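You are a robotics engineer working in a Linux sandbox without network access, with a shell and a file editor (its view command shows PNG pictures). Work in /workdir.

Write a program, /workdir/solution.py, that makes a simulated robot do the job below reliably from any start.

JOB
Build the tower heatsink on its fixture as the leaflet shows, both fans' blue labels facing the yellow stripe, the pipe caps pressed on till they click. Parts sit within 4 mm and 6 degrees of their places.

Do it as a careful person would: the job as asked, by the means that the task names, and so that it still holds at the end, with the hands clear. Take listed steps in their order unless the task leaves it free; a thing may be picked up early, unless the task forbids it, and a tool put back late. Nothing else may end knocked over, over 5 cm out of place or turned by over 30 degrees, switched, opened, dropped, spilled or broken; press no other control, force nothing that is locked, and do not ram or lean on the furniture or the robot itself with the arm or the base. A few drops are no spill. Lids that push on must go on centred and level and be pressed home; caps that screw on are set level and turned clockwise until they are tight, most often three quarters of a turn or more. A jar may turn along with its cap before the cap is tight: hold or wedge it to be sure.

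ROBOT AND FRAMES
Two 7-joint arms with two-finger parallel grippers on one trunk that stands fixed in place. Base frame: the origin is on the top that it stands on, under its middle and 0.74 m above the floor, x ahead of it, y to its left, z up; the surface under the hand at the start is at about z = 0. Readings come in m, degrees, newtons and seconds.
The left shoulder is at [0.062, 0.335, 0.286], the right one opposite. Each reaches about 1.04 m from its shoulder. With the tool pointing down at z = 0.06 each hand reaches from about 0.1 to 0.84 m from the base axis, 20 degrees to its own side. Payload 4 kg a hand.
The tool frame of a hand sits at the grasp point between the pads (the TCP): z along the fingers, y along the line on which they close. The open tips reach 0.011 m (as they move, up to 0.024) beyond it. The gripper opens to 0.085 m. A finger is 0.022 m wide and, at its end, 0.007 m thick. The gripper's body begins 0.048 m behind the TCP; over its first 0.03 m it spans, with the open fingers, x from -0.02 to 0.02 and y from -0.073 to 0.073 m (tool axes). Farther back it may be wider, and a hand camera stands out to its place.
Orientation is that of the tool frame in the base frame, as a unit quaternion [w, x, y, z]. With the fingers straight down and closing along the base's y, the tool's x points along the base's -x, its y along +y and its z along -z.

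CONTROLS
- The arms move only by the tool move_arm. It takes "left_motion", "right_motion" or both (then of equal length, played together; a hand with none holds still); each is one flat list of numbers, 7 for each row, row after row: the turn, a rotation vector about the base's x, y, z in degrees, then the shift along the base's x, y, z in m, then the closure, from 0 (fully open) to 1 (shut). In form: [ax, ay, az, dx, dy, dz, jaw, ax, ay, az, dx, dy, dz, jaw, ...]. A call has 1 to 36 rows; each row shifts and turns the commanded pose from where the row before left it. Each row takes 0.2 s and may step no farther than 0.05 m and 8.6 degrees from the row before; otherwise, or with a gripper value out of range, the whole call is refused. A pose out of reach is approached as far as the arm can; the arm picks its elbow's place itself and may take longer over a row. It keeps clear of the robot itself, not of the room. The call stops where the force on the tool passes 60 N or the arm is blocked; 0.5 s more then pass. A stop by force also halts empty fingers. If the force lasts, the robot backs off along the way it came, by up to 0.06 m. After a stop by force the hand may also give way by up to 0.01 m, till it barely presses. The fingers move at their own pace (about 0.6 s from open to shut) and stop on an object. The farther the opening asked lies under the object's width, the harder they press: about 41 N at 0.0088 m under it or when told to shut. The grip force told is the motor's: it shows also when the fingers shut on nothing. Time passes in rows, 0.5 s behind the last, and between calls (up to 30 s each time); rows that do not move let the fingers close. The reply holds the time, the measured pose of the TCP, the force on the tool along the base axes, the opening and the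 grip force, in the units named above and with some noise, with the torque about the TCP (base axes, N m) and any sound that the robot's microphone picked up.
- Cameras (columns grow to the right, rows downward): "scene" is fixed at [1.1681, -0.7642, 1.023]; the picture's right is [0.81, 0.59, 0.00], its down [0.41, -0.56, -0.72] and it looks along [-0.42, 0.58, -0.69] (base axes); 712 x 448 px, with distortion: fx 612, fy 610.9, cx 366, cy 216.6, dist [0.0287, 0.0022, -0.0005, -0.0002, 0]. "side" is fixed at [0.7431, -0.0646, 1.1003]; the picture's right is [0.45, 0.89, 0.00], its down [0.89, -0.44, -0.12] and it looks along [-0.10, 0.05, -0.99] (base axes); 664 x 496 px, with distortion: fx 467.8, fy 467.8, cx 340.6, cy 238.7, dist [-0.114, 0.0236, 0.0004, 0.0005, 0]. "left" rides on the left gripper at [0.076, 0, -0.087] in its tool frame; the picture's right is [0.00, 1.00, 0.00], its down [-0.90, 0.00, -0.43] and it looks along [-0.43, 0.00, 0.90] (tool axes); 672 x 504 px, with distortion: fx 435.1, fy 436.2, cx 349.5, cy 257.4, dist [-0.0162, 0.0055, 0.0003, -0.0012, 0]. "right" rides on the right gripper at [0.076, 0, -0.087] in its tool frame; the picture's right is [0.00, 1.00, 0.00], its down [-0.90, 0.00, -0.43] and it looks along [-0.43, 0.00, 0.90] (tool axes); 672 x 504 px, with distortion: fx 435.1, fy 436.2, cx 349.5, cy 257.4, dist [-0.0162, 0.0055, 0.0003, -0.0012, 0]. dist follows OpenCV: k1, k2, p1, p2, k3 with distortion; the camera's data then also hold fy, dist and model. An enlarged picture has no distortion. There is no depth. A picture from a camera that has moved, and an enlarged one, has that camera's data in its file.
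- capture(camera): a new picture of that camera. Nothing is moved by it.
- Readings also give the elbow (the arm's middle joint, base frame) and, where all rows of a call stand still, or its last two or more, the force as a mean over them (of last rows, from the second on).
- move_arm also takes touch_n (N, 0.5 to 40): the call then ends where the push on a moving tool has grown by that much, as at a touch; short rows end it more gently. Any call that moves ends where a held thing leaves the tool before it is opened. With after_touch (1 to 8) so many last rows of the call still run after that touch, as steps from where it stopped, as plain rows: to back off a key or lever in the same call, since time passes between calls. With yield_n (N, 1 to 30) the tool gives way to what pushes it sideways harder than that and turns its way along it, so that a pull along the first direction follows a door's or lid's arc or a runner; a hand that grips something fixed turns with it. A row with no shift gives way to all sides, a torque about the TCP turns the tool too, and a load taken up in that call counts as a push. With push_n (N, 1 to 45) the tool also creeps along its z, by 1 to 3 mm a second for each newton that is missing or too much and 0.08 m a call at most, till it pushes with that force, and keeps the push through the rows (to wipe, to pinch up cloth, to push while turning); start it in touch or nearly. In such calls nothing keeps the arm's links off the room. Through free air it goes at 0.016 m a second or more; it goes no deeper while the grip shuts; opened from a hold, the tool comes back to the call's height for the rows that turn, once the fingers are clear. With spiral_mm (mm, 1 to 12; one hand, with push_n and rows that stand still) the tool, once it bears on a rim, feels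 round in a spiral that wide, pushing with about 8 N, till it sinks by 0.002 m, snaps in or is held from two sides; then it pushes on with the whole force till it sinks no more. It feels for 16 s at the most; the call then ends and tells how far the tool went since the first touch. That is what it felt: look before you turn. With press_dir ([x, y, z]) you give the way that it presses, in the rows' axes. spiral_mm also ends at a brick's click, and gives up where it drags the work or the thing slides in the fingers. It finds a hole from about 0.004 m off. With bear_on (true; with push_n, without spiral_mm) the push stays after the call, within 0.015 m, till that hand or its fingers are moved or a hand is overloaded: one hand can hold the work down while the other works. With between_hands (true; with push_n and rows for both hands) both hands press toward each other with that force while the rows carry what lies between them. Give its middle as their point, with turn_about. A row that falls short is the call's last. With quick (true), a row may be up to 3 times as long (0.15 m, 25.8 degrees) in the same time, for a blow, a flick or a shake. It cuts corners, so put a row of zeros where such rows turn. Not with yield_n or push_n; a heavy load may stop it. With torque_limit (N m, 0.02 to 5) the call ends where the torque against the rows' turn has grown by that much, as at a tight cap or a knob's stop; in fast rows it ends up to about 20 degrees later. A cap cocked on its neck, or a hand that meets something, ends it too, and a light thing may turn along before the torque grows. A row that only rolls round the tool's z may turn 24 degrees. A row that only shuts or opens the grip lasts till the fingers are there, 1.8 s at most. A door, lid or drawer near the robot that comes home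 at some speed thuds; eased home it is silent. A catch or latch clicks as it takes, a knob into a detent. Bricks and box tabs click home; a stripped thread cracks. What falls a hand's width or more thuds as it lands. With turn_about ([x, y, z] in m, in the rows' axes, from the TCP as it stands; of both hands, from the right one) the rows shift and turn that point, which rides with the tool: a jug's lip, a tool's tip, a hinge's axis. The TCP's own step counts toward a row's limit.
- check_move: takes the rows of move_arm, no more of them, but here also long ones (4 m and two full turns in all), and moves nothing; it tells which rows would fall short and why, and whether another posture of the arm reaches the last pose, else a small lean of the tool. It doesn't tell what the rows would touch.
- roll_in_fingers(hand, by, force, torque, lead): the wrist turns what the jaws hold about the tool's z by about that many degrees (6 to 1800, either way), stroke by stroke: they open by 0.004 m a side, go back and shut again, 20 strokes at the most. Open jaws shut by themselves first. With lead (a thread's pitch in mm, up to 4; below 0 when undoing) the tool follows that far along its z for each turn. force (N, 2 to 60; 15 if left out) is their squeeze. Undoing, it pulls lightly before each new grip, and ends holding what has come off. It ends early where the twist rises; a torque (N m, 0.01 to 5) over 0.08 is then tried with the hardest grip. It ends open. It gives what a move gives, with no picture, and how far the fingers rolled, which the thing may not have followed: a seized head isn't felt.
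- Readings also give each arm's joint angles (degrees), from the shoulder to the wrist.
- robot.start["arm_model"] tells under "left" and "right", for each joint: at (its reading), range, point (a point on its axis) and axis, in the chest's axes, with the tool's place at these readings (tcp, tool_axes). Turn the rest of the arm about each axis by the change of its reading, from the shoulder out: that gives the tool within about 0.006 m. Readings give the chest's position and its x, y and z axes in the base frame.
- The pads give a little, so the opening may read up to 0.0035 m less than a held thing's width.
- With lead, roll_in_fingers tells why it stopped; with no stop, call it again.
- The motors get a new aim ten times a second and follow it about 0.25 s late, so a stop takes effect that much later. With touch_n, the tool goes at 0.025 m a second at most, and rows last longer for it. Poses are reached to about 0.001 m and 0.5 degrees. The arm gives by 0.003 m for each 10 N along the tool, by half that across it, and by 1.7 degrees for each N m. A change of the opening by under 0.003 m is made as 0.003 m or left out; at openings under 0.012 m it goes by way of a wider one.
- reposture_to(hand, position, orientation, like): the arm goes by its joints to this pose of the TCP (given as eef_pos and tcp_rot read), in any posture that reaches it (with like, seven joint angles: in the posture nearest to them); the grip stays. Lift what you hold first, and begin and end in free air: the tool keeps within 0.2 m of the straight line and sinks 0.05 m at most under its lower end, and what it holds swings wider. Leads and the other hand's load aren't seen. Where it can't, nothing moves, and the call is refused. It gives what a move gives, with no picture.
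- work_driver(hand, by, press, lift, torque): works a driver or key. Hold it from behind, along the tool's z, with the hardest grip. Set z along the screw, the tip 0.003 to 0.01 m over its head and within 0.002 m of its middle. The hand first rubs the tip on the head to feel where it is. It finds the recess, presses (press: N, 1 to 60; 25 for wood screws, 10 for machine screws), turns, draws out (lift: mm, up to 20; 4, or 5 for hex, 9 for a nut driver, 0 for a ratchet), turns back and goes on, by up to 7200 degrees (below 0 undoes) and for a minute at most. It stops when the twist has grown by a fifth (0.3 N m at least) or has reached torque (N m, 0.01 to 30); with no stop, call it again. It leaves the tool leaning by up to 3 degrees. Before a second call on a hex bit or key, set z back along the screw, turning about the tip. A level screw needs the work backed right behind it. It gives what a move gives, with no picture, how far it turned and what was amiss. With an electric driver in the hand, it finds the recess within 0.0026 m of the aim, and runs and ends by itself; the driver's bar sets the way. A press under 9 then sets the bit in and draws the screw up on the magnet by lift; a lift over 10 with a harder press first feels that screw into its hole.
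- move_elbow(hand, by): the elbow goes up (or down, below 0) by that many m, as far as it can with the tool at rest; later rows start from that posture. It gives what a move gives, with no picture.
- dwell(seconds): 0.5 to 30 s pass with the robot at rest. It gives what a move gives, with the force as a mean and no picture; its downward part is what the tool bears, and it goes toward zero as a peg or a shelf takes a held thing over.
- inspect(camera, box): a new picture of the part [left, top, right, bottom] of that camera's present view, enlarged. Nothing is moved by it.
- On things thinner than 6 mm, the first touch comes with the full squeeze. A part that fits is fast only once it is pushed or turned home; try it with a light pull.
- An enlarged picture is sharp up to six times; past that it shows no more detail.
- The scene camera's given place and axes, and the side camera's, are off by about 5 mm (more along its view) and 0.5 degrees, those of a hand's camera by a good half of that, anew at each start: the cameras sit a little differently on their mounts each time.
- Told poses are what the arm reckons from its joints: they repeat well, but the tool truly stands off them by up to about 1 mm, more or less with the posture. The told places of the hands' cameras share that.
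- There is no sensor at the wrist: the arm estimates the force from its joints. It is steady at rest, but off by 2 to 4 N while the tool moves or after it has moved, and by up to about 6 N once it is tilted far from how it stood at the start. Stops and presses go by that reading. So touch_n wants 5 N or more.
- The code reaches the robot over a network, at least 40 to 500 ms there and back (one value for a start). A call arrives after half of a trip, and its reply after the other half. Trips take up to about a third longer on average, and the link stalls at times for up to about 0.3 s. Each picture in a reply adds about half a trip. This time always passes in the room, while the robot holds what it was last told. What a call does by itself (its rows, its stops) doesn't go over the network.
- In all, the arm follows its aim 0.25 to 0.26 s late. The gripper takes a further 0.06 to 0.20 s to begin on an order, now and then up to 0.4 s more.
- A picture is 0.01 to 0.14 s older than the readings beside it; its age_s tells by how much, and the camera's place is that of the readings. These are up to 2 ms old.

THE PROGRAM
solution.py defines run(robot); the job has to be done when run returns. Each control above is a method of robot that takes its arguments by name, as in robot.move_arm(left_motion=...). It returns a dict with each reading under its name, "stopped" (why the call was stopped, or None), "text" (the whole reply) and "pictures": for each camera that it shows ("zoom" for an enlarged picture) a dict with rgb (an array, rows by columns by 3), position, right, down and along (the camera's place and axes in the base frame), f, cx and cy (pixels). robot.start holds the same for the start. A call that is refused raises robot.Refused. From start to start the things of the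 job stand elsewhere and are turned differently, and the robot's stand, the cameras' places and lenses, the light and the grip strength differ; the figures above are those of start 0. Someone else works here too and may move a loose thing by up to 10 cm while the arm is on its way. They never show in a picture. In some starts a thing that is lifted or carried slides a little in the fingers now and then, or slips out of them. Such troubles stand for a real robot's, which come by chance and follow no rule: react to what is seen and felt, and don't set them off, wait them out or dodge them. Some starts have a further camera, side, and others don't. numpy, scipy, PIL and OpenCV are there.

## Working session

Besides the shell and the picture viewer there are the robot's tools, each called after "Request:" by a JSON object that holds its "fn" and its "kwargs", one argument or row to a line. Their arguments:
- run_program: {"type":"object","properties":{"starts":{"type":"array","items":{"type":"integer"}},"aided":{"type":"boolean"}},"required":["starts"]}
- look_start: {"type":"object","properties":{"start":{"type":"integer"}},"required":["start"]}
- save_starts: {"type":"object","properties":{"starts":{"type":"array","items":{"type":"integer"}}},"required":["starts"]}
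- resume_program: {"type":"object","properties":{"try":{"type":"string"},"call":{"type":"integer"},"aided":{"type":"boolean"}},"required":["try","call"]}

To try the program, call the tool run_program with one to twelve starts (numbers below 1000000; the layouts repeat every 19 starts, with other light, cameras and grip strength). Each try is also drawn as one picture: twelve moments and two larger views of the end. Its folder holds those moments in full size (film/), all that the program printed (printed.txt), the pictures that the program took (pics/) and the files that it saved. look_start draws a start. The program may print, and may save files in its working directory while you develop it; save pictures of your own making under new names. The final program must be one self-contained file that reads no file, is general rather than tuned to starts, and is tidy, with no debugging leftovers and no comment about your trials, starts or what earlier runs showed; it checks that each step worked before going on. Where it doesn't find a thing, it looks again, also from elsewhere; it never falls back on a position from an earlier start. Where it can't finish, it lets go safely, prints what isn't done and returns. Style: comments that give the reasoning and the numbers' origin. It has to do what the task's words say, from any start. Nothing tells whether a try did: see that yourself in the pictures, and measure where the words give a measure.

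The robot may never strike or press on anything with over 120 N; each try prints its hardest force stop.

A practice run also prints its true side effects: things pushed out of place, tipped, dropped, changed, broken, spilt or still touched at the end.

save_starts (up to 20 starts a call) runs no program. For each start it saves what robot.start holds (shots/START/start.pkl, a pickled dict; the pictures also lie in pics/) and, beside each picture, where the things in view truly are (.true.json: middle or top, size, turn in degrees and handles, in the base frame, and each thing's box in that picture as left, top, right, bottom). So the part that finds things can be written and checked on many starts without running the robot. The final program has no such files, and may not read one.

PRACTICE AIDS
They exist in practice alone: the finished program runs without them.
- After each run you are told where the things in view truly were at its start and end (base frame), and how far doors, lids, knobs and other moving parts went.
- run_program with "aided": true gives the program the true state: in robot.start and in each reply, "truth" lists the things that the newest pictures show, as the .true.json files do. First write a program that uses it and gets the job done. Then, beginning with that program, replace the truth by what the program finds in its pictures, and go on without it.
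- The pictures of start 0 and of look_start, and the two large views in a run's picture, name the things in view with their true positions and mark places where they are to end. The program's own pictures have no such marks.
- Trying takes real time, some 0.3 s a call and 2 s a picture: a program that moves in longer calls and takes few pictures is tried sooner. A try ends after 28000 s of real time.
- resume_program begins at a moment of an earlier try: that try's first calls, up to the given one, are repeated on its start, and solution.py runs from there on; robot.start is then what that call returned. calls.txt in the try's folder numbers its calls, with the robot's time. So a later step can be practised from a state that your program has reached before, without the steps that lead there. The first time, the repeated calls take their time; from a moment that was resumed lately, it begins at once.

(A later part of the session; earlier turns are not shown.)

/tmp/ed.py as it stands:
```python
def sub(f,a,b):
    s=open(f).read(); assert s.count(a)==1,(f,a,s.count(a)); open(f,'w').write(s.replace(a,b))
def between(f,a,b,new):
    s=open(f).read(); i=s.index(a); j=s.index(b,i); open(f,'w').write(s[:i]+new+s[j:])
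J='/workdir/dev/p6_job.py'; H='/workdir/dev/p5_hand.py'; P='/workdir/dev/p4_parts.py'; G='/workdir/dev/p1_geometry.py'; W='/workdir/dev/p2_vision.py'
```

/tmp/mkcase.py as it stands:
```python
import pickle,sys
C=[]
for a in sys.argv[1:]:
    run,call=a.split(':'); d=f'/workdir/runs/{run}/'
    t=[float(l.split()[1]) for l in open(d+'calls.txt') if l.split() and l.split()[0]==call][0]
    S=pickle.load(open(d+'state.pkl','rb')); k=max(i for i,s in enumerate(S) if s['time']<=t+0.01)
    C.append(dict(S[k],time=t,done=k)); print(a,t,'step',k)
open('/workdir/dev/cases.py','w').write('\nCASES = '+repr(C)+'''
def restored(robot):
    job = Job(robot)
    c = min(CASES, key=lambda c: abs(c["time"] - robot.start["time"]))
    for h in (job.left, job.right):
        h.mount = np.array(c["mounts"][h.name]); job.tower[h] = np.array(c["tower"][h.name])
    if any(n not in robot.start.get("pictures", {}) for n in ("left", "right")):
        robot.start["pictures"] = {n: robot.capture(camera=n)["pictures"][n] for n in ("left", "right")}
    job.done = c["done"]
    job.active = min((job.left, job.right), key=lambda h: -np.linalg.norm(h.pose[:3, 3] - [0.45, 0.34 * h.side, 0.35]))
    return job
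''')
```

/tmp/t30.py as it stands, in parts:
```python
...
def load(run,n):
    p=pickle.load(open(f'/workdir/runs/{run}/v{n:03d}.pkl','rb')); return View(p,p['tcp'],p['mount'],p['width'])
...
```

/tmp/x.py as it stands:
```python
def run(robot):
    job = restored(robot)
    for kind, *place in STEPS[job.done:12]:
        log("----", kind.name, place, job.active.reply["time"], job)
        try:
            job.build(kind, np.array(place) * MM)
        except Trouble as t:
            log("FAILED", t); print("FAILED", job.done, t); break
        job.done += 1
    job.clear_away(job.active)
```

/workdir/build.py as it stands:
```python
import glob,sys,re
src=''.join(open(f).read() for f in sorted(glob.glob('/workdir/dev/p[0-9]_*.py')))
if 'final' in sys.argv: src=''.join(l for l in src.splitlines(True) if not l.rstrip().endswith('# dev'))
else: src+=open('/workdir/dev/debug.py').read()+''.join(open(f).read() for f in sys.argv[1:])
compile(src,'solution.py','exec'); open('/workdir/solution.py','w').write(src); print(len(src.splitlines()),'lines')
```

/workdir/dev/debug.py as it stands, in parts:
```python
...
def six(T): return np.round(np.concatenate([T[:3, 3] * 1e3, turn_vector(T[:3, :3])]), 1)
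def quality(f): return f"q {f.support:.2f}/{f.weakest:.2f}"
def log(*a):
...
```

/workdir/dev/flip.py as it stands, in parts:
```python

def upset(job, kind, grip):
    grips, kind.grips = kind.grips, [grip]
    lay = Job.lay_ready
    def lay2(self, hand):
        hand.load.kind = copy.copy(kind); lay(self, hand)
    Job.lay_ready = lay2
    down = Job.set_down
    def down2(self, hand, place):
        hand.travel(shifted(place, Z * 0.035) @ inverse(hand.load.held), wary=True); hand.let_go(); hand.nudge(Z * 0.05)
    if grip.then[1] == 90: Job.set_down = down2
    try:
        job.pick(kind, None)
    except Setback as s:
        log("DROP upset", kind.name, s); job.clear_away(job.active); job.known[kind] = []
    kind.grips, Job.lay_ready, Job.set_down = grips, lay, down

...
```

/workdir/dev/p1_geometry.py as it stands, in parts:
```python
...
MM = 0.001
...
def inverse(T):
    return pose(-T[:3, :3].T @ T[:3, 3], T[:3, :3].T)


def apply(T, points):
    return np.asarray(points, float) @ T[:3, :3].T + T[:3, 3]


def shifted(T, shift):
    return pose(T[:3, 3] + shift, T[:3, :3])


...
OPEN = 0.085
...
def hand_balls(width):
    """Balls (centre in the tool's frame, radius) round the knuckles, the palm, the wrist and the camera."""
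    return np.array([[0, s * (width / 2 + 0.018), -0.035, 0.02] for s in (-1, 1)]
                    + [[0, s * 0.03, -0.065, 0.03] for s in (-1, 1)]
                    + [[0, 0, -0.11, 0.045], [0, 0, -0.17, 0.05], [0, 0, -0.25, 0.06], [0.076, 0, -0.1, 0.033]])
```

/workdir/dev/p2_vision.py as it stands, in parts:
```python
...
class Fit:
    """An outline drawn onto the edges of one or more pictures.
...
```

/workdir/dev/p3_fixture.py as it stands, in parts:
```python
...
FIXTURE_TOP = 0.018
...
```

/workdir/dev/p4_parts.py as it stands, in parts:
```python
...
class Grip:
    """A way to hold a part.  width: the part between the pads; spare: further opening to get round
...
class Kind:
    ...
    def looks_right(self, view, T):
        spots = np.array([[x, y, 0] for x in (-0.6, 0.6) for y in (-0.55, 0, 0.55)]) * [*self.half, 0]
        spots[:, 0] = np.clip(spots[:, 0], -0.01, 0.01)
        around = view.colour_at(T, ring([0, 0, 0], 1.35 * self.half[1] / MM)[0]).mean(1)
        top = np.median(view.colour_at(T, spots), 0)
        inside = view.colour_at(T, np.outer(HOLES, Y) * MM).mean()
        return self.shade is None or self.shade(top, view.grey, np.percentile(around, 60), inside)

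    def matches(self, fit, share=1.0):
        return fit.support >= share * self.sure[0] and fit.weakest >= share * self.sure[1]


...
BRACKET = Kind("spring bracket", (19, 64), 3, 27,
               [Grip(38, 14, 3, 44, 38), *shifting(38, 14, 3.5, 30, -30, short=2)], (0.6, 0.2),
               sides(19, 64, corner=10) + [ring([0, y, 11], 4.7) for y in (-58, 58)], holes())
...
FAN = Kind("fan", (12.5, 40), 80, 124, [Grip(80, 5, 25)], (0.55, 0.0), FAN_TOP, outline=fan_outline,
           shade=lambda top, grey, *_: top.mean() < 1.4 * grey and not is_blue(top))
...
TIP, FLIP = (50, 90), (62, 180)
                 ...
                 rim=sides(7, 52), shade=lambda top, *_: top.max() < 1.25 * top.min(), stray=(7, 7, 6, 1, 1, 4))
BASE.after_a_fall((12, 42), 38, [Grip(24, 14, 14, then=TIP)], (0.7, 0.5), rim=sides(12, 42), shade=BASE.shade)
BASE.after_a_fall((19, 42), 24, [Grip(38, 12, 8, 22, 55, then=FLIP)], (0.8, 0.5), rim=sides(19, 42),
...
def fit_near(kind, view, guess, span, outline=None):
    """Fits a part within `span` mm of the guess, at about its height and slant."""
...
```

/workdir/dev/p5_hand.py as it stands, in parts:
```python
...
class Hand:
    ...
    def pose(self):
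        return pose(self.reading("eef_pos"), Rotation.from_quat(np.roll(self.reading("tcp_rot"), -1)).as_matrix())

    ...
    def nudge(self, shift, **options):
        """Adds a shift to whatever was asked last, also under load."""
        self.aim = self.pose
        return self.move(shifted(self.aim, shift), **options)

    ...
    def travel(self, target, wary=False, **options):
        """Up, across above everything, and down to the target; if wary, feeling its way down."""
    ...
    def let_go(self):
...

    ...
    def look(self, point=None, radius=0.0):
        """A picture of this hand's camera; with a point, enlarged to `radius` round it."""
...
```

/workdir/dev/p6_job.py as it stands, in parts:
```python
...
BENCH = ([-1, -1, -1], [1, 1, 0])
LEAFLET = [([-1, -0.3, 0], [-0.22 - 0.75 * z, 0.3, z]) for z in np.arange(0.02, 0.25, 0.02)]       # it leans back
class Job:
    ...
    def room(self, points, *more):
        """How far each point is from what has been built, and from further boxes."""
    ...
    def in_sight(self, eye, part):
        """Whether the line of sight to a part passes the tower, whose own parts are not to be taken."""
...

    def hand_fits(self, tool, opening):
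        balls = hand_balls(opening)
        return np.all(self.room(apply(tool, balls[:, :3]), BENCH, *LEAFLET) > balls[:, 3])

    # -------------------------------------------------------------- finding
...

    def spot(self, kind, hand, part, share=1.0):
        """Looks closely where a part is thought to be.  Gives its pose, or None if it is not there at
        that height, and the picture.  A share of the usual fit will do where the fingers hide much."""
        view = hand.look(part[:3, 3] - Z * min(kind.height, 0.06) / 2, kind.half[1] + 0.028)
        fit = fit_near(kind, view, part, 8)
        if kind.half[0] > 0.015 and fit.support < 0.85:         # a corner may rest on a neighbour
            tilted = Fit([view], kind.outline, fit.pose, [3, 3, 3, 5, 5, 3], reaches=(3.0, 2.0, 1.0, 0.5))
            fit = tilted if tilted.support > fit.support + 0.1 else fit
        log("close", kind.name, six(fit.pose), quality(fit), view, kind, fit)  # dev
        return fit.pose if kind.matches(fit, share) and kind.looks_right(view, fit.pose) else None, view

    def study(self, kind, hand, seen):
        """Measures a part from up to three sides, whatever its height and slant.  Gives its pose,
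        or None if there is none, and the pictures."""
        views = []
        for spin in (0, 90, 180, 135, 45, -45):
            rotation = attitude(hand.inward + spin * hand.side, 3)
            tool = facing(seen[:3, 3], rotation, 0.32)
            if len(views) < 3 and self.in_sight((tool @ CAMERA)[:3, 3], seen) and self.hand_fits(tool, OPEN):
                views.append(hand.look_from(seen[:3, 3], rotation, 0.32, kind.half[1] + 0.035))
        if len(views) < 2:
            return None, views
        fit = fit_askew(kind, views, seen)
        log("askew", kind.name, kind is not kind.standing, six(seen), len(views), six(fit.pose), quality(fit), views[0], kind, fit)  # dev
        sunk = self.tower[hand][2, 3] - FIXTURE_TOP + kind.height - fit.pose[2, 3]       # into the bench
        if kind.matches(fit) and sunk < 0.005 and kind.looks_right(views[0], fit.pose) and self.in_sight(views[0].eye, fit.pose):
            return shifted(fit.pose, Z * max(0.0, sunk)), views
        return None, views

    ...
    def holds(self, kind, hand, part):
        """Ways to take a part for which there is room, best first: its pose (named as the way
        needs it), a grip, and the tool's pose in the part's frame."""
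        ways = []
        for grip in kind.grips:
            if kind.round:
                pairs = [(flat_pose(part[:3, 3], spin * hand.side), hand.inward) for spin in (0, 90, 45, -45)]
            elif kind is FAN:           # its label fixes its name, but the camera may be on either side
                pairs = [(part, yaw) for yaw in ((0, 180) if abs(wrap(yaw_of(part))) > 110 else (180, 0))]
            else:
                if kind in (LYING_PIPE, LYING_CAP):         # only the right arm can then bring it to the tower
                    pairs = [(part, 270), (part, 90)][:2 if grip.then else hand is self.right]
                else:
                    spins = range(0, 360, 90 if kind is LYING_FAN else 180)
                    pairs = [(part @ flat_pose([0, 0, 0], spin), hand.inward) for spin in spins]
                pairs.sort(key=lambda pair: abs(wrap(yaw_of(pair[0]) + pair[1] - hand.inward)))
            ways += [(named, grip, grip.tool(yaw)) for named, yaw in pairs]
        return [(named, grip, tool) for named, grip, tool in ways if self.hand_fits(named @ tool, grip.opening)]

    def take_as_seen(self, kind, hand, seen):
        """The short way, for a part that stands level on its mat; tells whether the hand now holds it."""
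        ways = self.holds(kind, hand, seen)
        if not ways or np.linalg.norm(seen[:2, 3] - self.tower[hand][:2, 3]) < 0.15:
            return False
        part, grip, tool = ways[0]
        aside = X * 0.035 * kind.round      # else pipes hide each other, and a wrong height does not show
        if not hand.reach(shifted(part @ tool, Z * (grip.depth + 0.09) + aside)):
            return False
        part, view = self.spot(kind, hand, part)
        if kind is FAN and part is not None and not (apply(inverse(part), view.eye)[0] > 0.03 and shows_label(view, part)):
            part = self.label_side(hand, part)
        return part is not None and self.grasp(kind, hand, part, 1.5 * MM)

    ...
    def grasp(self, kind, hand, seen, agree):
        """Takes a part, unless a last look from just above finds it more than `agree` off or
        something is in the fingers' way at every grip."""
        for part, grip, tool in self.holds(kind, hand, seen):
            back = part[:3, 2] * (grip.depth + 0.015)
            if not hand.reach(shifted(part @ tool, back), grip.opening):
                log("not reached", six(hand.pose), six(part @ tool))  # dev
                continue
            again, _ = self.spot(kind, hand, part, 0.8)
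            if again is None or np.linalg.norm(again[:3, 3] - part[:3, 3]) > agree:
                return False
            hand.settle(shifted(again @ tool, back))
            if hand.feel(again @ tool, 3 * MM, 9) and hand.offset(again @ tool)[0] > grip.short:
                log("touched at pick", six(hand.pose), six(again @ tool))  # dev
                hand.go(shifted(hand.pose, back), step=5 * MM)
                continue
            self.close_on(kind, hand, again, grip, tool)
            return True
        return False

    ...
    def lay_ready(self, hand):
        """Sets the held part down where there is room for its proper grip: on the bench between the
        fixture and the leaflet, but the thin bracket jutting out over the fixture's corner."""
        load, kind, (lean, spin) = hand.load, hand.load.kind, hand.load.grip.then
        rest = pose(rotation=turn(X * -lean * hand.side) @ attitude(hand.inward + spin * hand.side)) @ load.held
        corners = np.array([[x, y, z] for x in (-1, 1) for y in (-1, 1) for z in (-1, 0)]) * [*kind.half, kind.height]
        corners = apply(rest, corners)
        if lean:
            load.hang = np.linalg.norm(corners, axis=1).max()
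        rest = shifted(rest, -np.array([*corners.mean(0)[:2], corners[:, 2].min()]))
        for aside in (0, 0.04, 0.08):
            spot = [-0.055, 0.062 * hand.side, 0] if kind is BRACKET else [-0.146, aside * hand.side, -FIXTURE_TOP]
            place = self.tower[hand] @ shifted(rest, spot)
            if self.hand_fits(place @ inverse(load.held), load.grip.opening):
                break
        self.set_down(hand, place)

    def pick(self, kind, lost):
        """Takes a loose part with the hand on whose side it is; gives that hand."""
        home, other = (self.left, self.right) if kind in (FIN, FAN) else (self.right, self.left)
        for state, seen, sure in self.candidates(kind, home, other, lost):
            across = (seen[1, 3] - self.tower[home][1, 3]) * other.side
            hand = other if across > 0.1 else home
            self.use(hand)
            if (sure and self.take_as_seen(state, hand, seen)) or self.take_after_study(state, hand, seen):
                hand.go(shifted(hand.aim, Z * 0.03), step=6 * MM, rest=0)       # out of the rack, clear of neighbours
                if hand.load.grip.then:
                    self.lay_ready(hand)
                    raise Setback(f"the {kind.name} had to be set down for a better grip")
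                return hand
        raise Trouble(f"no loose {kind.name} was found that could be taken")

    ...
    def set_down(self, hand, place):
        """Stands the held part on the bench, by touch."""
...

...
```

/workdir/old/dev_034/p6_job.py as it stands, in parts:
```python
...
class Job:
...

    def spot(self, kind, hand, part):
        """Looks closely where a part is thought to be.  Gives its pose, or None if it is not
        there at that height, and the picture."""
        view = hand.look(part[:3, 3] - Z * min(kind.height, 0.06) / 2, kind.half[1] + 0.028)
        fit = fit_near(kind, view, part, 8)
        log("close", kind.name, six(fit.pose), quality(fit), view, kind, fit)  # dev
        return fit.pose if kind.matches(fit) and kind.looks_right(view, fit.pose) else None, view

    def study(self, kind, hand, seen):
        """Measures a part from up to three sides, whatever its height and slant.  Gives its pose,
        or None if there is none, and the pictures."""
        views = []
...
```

```bash
cd /workdir; for r in 040_start3 040_start9; do echo == $r; grep -v "^ends\|^press\|^survey" runs/$r/log.txt | awk '/----/{p=1} p' | sed 's/  */ /g; s/\[ /[/g; s/ q \[[^]]*\]//; s/ d \[[^]]*\]//' | awk '!/ mv /{print; next} /stopped|out of/{print}' | cut -c1-170 | grep -v "q 0\.[0-5]\|heat pipe\|^entry\|^seat " | head -40; done
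```

```text
== 040_start3
---- base block [0, 0, 0] 104.0
close base block [634.6 -195.1 30.3 0.1 -0. 0. ] q 0.99/1.00 #15
close base block [634.5 -195. 30.3 0.1 -0. 0. ] q 1.00/1.00 #16
 mv r 152.5 [403.7 -103.1 74.4] F [0.3 -2.9 1.9] w 37.9 {'touch_n': 10} ["stopped in row 3 (right hand): the force on the tool changed by as much as was asked; the comman
DROP upset base block the right hand met something on its way down
close base block [633.7 -194.2 30.1 0. -0. 1.1] q 1.00/1.00 #18
close base block [633.5 -194.2 30.1 0. -0. 1.1] q 1.00/1.00 #19
held base block [-0.9 -0.4 1.3 0. -0.1 0.4] q 0.97/0.91 #20
 mv r 223.3 [549.6 -0.8 51.1] F [0.1 -1.4 0.4] w 37.9 {'touch_n': 6} ["stopped in row 9 (right hand): the force on the tool changed by as much as was asked; the commanded
seated base block [-0.3 -0.1 0.4 -0. -0.1 0.1] q 1.00/1.00 #21
== 040_start9
---- base block [0, 0, 0] 107.2
close base block [584.8 -195.2 30.3 0. 0. -0.1] q 1.00/1.00 #15
close base block [584.6 -195.3 30.2 0. 0. -0.1] q 1.00/1.00 #16
 mv r 164.6 [354.5 -35.5 71.2] F [-3.2 2.6 0.8] w 37.8 {'touch_n': 6} ["stopped in row 21 (right hand): the force on the tool changed by as much as was asked; the command
DROP upset base block the base block had to be set down for a better grip
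askew base block True [358. -16.4 29.9 -0. -0. 0.5] 3 [354. -15.6 24.1 0.2 0.1 0.9] q 1.00/1.00 #44
close base block [353.9 -16.1 24. 0.1 0.1 0.9] q 1.00/1.00 #45
 mv r 451.9 [354.3 -34.1 72.1] F [-3.4 1. 3.5] w 37.8 {'touch_n': 6} ["stopped in row 19 (right hand): the force on the tool changed by as much as was asked; the commande
TROUBLE the base block had to be set down for a better grip [354.3 -69.9 91.1 -89.5 88.6 53.6]
askew base block False [354.8 -27.2 29.2 -0. -0. 0.3] 3 [354.5 -26.8 24.3 -0.1 0.1 0.4] q 1.00/1.00 #49
close base block [354. -27.2 24.2 -0. 0. 0.4] q 1.00/1.00 #50
askew base block False [357.9 -28.2 29.6 -0. -0. 0.4] 3 [354.5 -26.8 23.9 0.1 0.2 0.4] q 1.00/1.00 #85
close base block [354.1 -27.1 24.4 0.1 0.2 0.4] q 1.00/1.00 #86
askew base block False [357.1 -26.1 30. 0. 0. 0.4] 3 [354.5 -26.9 24.2 0.1 0.4 0.4] q 0.90/0.83 #113
close base block [354.3 -26.9 24.5 0.1 0.3 0.4] q 1.00/1.00 #114
askew base block False [355.2 -29.1 29.8 -0. 0. 0.3] 3 [354.3 -26.8 23.6 0.1 0.4 0.4] q 0.99/1.00 #133
close base block [354. -27.1 24.3 0.1 0.4 0.4] q 1.00/1.00 #134
askew base block True [362.6 -35.5 43.9 -0. 0. 1. ] 3 [347. -26.8 24. 0. -3.8 0.4] q 0.63/0.89 #137
FAILED no loose base block was found that could be taken
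```

```bash
cd /workdir && python3 - <<'E'
exec(open('/tmp/ed.py').read())
between(J,'    def spot(self','    def study(self','''    def spot(self, kind, hand, part):
        """Looks closely where a part is thought to be, at that height.  Gives the fit and the picture."""
        view = hand.look(part[:3, 3] - Z * min(kind.height, 0.06) / 2, kind.half[1] + 0.028)
        fit = fit_near(kind, view, part, 8)
        if kind.half[0] > 0.015 and fit.support < 0.85:         # a corner may rest on a neighbour
            tilted = Fit([view], kind.outline, fit.pose, [3, 3, 3, 5, 5, 3], reaches=(3.0, 2.0, 1.0, 0.5))
            fit = tilted if tilted.support > fit.support + 0.1 else fit
        log("close", kind.name, six(fit.pose), quality(fit), view, kind, fit)  # dev
        return fit, view

''')
sub(J,'''        if kind.matches(fit) and sunk < 0.005 and kind.looks_right(views[0], fit.pose) and self.in_sight(views[0].eye, fit.pose):
''','''        shade = np.mean([kind.looks_right(view, fit.pose) for view in views])       # metal glares from some sides
        if kind.matches(fit) and sunk < 0.005 and shade >= 0.5 and self.in_sight(views[0].eye, fit.pose):
''')
sub(J,'''        part, view = self.spot(kind, hand, part)
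        if kind is FAN and part is not None and not (''','''        fit, view = self.spot(kind, hand, part)
        part = fit.pose
        if not (kind.matches(fit) and kind.looks_right(view, part)):
            return False
        if kind is FAN and not (''')
sub(J,'''            again, _ = self.spot(kind, hand, part, 0.8)
            if again is None or np.linalg.norm(again[:3, 3] - part[:3, 3]) > agree:
''','''            fit, _ = self.spot(kind, hand, part)
            again = fit.pose
            if not kind.matches(fit, 0.8) or np.linalg.norm(again[:3, 3] - part[:3, 3]) > agree:      # the fingers hide some
''')
sub('/workdir/dev/flip.py','hand.travel(shifted(place, Z * 0.035) @ inverse(hand.load.held), wary=True); hand.let_go(); hand.nudge(Z * 0.05)','hand.travel(shifted(place, Z * 0.03 + Y * 0.08) @ inverse(hand.load.held), wary=True); hand.let_go(); hand.nudge(Z * 0.05)')
sub('/workdir/dev/flip.py','log("DROP upset", kind.name, s); job.clear_away','log("DROP upset", kind.name, s); LOST.append(job.active.pose[:3, 3]); job.clear_away')
sub('/workdir/dev/flip.py','def upset(job','''LOST = []
_pick = Job.pick
Job.pick = lambda self, kind, lost: _pick(self, kind, LOST.pop() if LOST else lost)
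def upset(job''')
E
python3 build.py dev/flip.py
```

```text
1520 lines
```

Request:
{"fn": "run_program", "kwargs": {
  "starts": [3,9]
}}

```text
start 3: the program ran to its end; ended at 214 s after 91 calls; force stops 0; side effects: none; picture: runs/041_start3/film.png
truly, at the start (base frame, m): base block middle [0.635, -0.195, 0.018], turned 90.0 degrees; spring bracket middle [0.56, -0.195, 0.021], turned 90.0 degrees; fan cradle middle [0.445, -0.19, 0.021], turned 90.0 degrees; tower fan middle [0.62, 0.35, 0.046], turned 90.0 degrees; tower fan middle [0.535, 0.35, 0.046], turned 90.0 degrees; fin pack middle [0.631, 0.19, 0.013], turned 90.0 degrees; fin pack middle [0.557, 0.19, 0.013], turned 90.0 degrees; fin pack middle [0.483, 0.19, 0.013], turned 90.0 degrees; fin pack middle [0.409, 0.19, 0.013], turned 90.0 degrees; fin pack middle [0.435, 0.35, 0.013], turned 90.0 degrees; top cover middle [0.46, -0.35, 0.015], turned 90.0 degrees; short heat pipe middle [0.57, -0.41, 0.082], turned 90.0 degrees; short heat pipe middle [0.57, -0.37, 0.082], turned 90.0 degrees; short heat pipe middle [0.57, -0.33, 0.082], turned 90.0 degrees; short heat pipe middle [0.57, -0.29, 0.082], turned 90.0 degrees; pipe cap middle [0.635, -0.41, 0.017], turned 90.0 degrees
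truly, at the end (base frame, m): base block middle [0.55, 0.0, 0.03], turned 90.0 degrees; spring bracket middle [0.56, -0.195, 0.021], turned 90.0 degrees; fan cradle middle [0.445, -0.19, 0.021], turned 90.0 degrees; tower fan middle [0.62, 0.35, 0.046], turned 90.0 degrees; tower fan middle [0.535, 0.35, 0.046], turned 90.0 degrees; fin pack middle [0.631, 0.19, 0.013], turned 90.0 degrees; fin pack middle [0.557, 0.19, 0.013], turned 90.0 degrees; fin pack middle [0.483, 0.19, 0.013], turned 90.0 degrees; fin pack middle [0.409, 0.19, 0.013], turned 90.0 degrees; fin pack middle [0.435, 0.35, 0.013], turned 90.0 degrees; top cover middle [0.46, -0.35, 0.015], turned 90.0 degrees; short heat pipe middle [0.57, -0.41, 0.082], turned 90.0 degrees; short heat pipe middle [0.57, -0.37, 0.082], turned 90.0 degrees; short heat pipe middle [0.57, -0.33, 0.082], turned 90.0 degrees; short heat pipe middle [0.57, -0.29, 0.082], turned 90.0 degrees; pipe cap middle [0.635, -0.41, 0.017], turned 90.0 degrees

start 9: the program ran to its end; ended at 392 s after 143 calls; force stops 0; side effects: none; picture: runs/041_start9/film.png
truly, at the start (base frame, m): base block middle [0.585, -0.195, 0.018], turned 90.0 degrees; spring bracket middle [0.51, -0.195, 0.021], turned 90.0 degrees; fan cradle middle [0.395, -0.19, 0.021], turned 90.0 degrees; tower fan middle [0.57, 0.35, 0.046], turned 90.0 degrees; tower fan middle [0.485, 0.35, 0.046], turned 90.0 degrees; fin pack middle [0.581, 0.19, 0.013], turned 90.0 degrees; fin pack middle [0.507, 0.19, 0.013], turned 90.0 degrees; fin pack middle [0.433, 0.19, 0.013], turned 90.0 degrees; fin pack middle [0.359, 0.19, 0.013], turned 90.0 degrees; fin pack middle [0.385, 0.35, 0.013], turned 90.0 degrees; top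 cover middle [0.41, -0.35, 0.015], turned 90.0 degrees; short heat pipe middle [0.52, -0.41, 0.082], turned 90.0 degrees; short heat pipe middle [0.52, -0.37, 0.082], turned 90.0 degrees; short heat pipe middle [0.52, -0.33, 0.082], turned 90.0 degrees; short heat pipe middle [0.52, -0.29, 0.082], turned 90.0 degrees; pipe cap middle [0.585, -0.41, 0.017], turned 90.0 degrees
truly, at the end (base frame, m): base block middle [0.5, 0.0, 0.03], turned 90.0 degrees; spring bracket middle [0.509, -0.195, 0.021], turned 90.0 degrees; fan cradle middle [0.395, -0.192, 0.021], turned 91.0 degrees; tower fan middle [0.57, 0.35, 0.046], turned 90.0 degrees; tower fan middle [0.485, 0.35, 0.046], turned 90.0 degrees; fin pack middle [0.581, 0.19, 0.013], turned 90.0 degrees; fin pack middle [0.507, 0.19, 0.013], turned 90.0 degrees; fin pack middle [0.433, 0.19, 0.013], turned 90.0 degrees; fin pack middle [0.359, 0.19, 0.013], turned 90.0 degrees; fin pack middle [0.385, 0.35, 0.013], turned 90.0 degrees; top cover middle [0.409, -0.35, 0.015], turned 90.0 degrees; short heat pipe middle [0.519, -0.41, 0.082], turned 90.0 degrees; short heat pipe middle [0.519, -0.37, 0.082], turned 90.0 degrees; short heat pipe middle [0.519, -0.33, 0.082], turned 90.0 degrees; short heat pipe middle [0.516, -0.291, 0.082], turned 79.0 degrees; pipe cap middle [0.584, -0.41, 0.017], turned 90.0 degrees
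Setback: the base block had to be set down for a better grip
```

```bash
cd /workdir && grep -A3 "^DROP" runs/038_start109/log.txt | cut -c1-100; T=$(grep -A3 "^DROP" runs/038_start109/log.txt | tail -1 | awk '{print $3}'); C=$(awk -v t=$T '$2==t{print $1}' runs/038_start109/calls.txt | head -1); echo $T $C; sed -i 's/STEPS\[job.done:12\]/STEPS[job.done:job.done + 1]/' /tmp/x.py; python3 /tmp/mkcase.py 038_start109:$C; python3 build.py dev/cases.py /tmp/x.py
```

```text
DROP base block 0.29 from [ 584.7 -194.7   31. ] at [ 570.5 -164.1  226.3]  thud
TROUBLE dropped on purpose [ 570.5 -164.1  226.3 -127.  -127.4   -0.2]
      mv r 143.3 [ 570.8 -164.5  249.4] d [ 0.3 -0.4 -0.6] F [ 0.8  0.2 -1.4] w 0.0 q [  5  36 -24  
      mv r 145.4 [ 570.9 -164.5  249.3] d [ 0.4 -0.4 -0.7] F [ 0.9  0.3 -1.6] w 85.3 q [  5  36 -24 
145.4 60
038_start109:60 145.4 step 0
1507 lines
```

Request:
{"fn": "resume_program", "kwargs": {
  "try": "038_start109",
  "call": 60
}}

```text
start 109: the program ran to its end; ended at 1248 s after 366 calls; force stops 0; side effects: none; picture: runs/042_start109/film.png
truly, at the start (base frame, m): base block middle [0.585, -0.195, 0.018], turned 90.0 degrees; spring bracket middle [0.51, -0.195, 0.021], turned 90.0 degrees; fan cradle middle [0.395, -0.19, 0.021], turned 90.0 degrees; tower fan middle [0.57, 0.35, 0.046], turned 90.0 degrees; tower fan middle [0.485, 0.35, 0.046], turned 90.0 degrees; fin pack middle [0.581, 0.19, 0.013], turned 90.0 degrees; fin pack middle [0.507, 0.19, 0.013], turned 90.0 degrees; fin pack middle [0.433, 0.19, 0.013], turned 90.0 degrees; fin pack middle [0.359, 0.19, 0.013], turned 90.0 degrees; fin pack middle [0.385, 0.35, 0.013], turned 90.0 degrees; top cover middle [0.41, -0.35, 0.015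], turned 90.0 degrees; short heat pipe middle [0.52, -0.41, 0.082], turned 90.0 degrees; short heat pipe middle [0.52, -0.37, 0.082], turned 90.0 degrees; short heat pipe middle [0.52, -0.33, 0.082], turned 90.0 degrees; short heat pipe middle [0.52, -0.29, 0.082], turned 90.0 degrees; pipe cap middle [0.585, -0.41, 0.017], turned 90.0 degrees
truly, at the end (base frame, m): base block middle [0.354, -0.071, 0.019], turned 1.0 degrees; spring bracket middle [0.51, -0.195, 0.021], turned 90.0 degrees; fan cradle middle [0.395, -0.19, 0.021], turned 90.0 degrees; tower fan middle [0.57, 0.35, 0.046], turned 90.0 degrees; tower fan middle [0.485, 0.35, 0.046], turned 90.0 degrees; fin pack middle [0.581, 0.19, 0.013], turned 90.0 degrees; fin pack middle [0.507, 0.19, 0.013], turned 90.0 degrees; fin pack middle [0.433, 0.19, 0.013], turned 90.0 degrees; fin pack middle [0.359, 0.19, 0.013], turned 90.0 degrees; fin pack middle [0.385, 0.35, 0.013], turned 90.0 degrees; top cover middle [0.41, -0.35, 0.015], turned 90.0 degrees; short heat pipe middle [0.52, -0.41, 0.082], turned 90.0 degrees; short heat pipe middle [0.52, -0.37, 0.082], turned 90.0 degrees; short heat pipe middle [0.52, -0.33, 0.082], turned 90.0 degrees; short heat pipe middle [0.52, -0.29, 0.082], turned 90.0 degrees; pipe cap middle [0.585, -0.41, 0.017], turned 90.0 degrees
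Setback: the base block had to be set down for a better grip
FAILED 0 no loose base block was found that could be taken
```

```bash
cd /workdir; grep -v "^ends\|^press\|^survey" runs/042_start109/log.txt | sed 's/  */ /g; s/\[ /[/g; s/ q \[[^]]*\]//; s/ d \[[^]]*\]//' | awk '!/ mv /{print; next} /stopped|out of/{print}' | cut -c1-170 | grep -v "q 0\.[0-5]\|^entry\|^seat " | head -30
```

```text
---- base block [0, 0, 0] 145.4
askew base block True [604.9 -196. 44.1 0. -0. 3.6] 3 [604.4 -195.6 44.1 -0.3 0.8 3.5] q 0.75/1.00 #8
close base block [604.6 -195.9 45.2 -0.3 0.8 3.4] q 0.75/1.00 #9
 mv r 253.3 [352.7 -102.5 53.9] F [0.3 -0.5 0.5] w 23.9 {'touch_n': 6} ["stopped in row 14 (right hand): the force on the tool changed by as much as was asked; the comman
TROUBLE the base block had to be set down for a better grip [353.4 -133.1 80.1 -130.2 -0.1 0.1]
askew base block True [354.8 -71.7 44. -0. -0. 90.9] 3 [352.2 -71.1 38.8 0. 0. 91. ] q 0.68/1.00 #13
FAILED no loose base block was found that could be taken
```

```bash
cd /workdir && python3 - <<'E'
exec(open('/tmp/ed.py').read())
sub(J,'''    def hand_fits(self, tool, opening):
        balls = hand_balls(opening)
        return np.all(self.room(apply(tool, balls[:, :3]), BENCH, *LEAFLET) > balls[:, 3])
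''','''    def overlap(self, tool, opening):
        """By how many mm in all the hand would cut into the tower, the bench and the leaflet."""
        balls = hand_balls(opening)
        return np.ceil(np.maximum(balls[:, 3] - self.room(apply(tool, balls[:, :3]), BENCH, *LEAFLET), 0).sum() / MM)
''')
sub(J,'and self.hand_fits(tool, OPEN):','and not self.overlap(tool, OPEN):')
sub(J,'if self.hand_fits(named @ tool, grip.opening)]','if not self.overlap(named @ tool, grip.opening)]')
between(J,'        for aside in (0, 0.04, 0.08):','    def pick(self','''        spots = [[-0.146, aside * hand.side, -FIXTURE_TOP] for aside in (0, 0.04, 0.08)]
        places = [self.tower[hand] @ shifted(rest, spot) for spot in ([[-0.055, 0.062 * hand.side, 0]] if kind is BRACKET else spots)]
        self.set_down(hand, min(places, key=lambda place: self.overlap(place @ inverse(load.held), load.grip.opening)))

''')
sub(P,'[Grip(24, 14, 14, then=TIP)], (0.7, 0.5)','[Grip(24, 14, 10, then=TIP)], (0.62, 0.6)')
E
grep -n hand_fits dev/*.py; python3 build.py dev/cases.py /tmp/x.py
```

```text
1505 lines
```

Request:
{"fn": "resume_program", "kwargs": {
  "try": "038_start109",
  "call": 60
}}

```text
start 109: the program ran to its end; ended at 536 s after 129 calls; force stops 0; side effects: none; picture: runs/043_start109/film.png
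truly, at the start (base frame, m): base block middle [0.585, -0.195, 0.018], turned 90.0 degrees; spring bracket middle [0.51, -0.195, 0.021], turned 90.0 degrees; fan cradle middle [0.395, -0.19, 0.021], turned 90.0 degrees; tower fan middle [0.57, 0.35, 0.046], turned 90.0 degrees; tower fan middle [0.485, 0.35, 0.046], turned 90.0 degrees; fin pack middle [0.581, 0.19, 0.013], turned 90.0 degrees; fin pack middle [0.507, 0.19, 0.013], turned 90.0 degrees; fin pack middle [0.433, 0.19, 0.013], turned 90.0 degrees; fin pack middle [0.359, 0.19, 0.013], turned 90.0 degrees; fin pack middle [0.385, 0.35, 0.013], turned 90.0 degrees; top cover middle [0.41, -0.35, 0.015], turned 90.0 degrees; short heat pipe middle [0.52, -0.41, 0.082], turned 90.0 degrees; short heat pipe middle [0.52, -0.37, 0.082], turned 90.0 degrees; short heat pipe middle [0.52, -0.33, 0.082], turned 90.0 degrees; short heat pipe middle [0.52, -0.29, 0.082], turned 90.0 degrees; pipe cap middle [0.585, -0.41, 0.017], turned 90.0 degrees
truly, at the end (base frame, m): base block middle [0.5, 0.0, 0.03], turned -90.0 degrees; spring bracket middle [0.51, -0.195, 0.021], turned 90.0 degrees; fan cradle middle [0.395, -0.19, 0.021], turned 90.0 degrees; tower fan middle [0.57, 0.35, 0.046], turned 90.0 degrees; tower fan middle [0.485, 0.35, 0.046], turned 90.0 degrees; fin pack middle [0.581, 0.19, 0.013], turned 90.0 degrees; fin pack middle [0.507, 0.19, 0.013], turned 90.0 degrees; fin pack middle [0.433, 0.19, 0.013], turned 90.0 degrees; fin pack middle [0.359, 0.19, 0.013], turned 90.0 degrees; fin pack middle [0.385, 0.35, 0.013], turned 90.0 degrees; top cover middle [0.41, -0.35, 0.015], turned 90.0 degrees; short heat pipe middle [0.52, -0.41, 0.082], turned 90.0 degrees; short heat pipe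 middle [0.52, -0.37, 0.082], turned 90.0 degrees; short heat pipe middle [0.52, -0.33, 0.082], turned 90.0 degrees; short heat pipe middle [0.52, -0.29, 0.082], turned 90.0 degrees; pipe cap middle [0.585, -0.41, 0.017], turned 90.0 degrees
Setback: the base block had to be set down for a better grip
Setback: the base block had to be set down for a better grip
Setback: the right arm was held up (out of reach)
```

```bash
cd /workdir && python3 build.py && cp -r dev old/dev_044
```

```text
1483 lines
```

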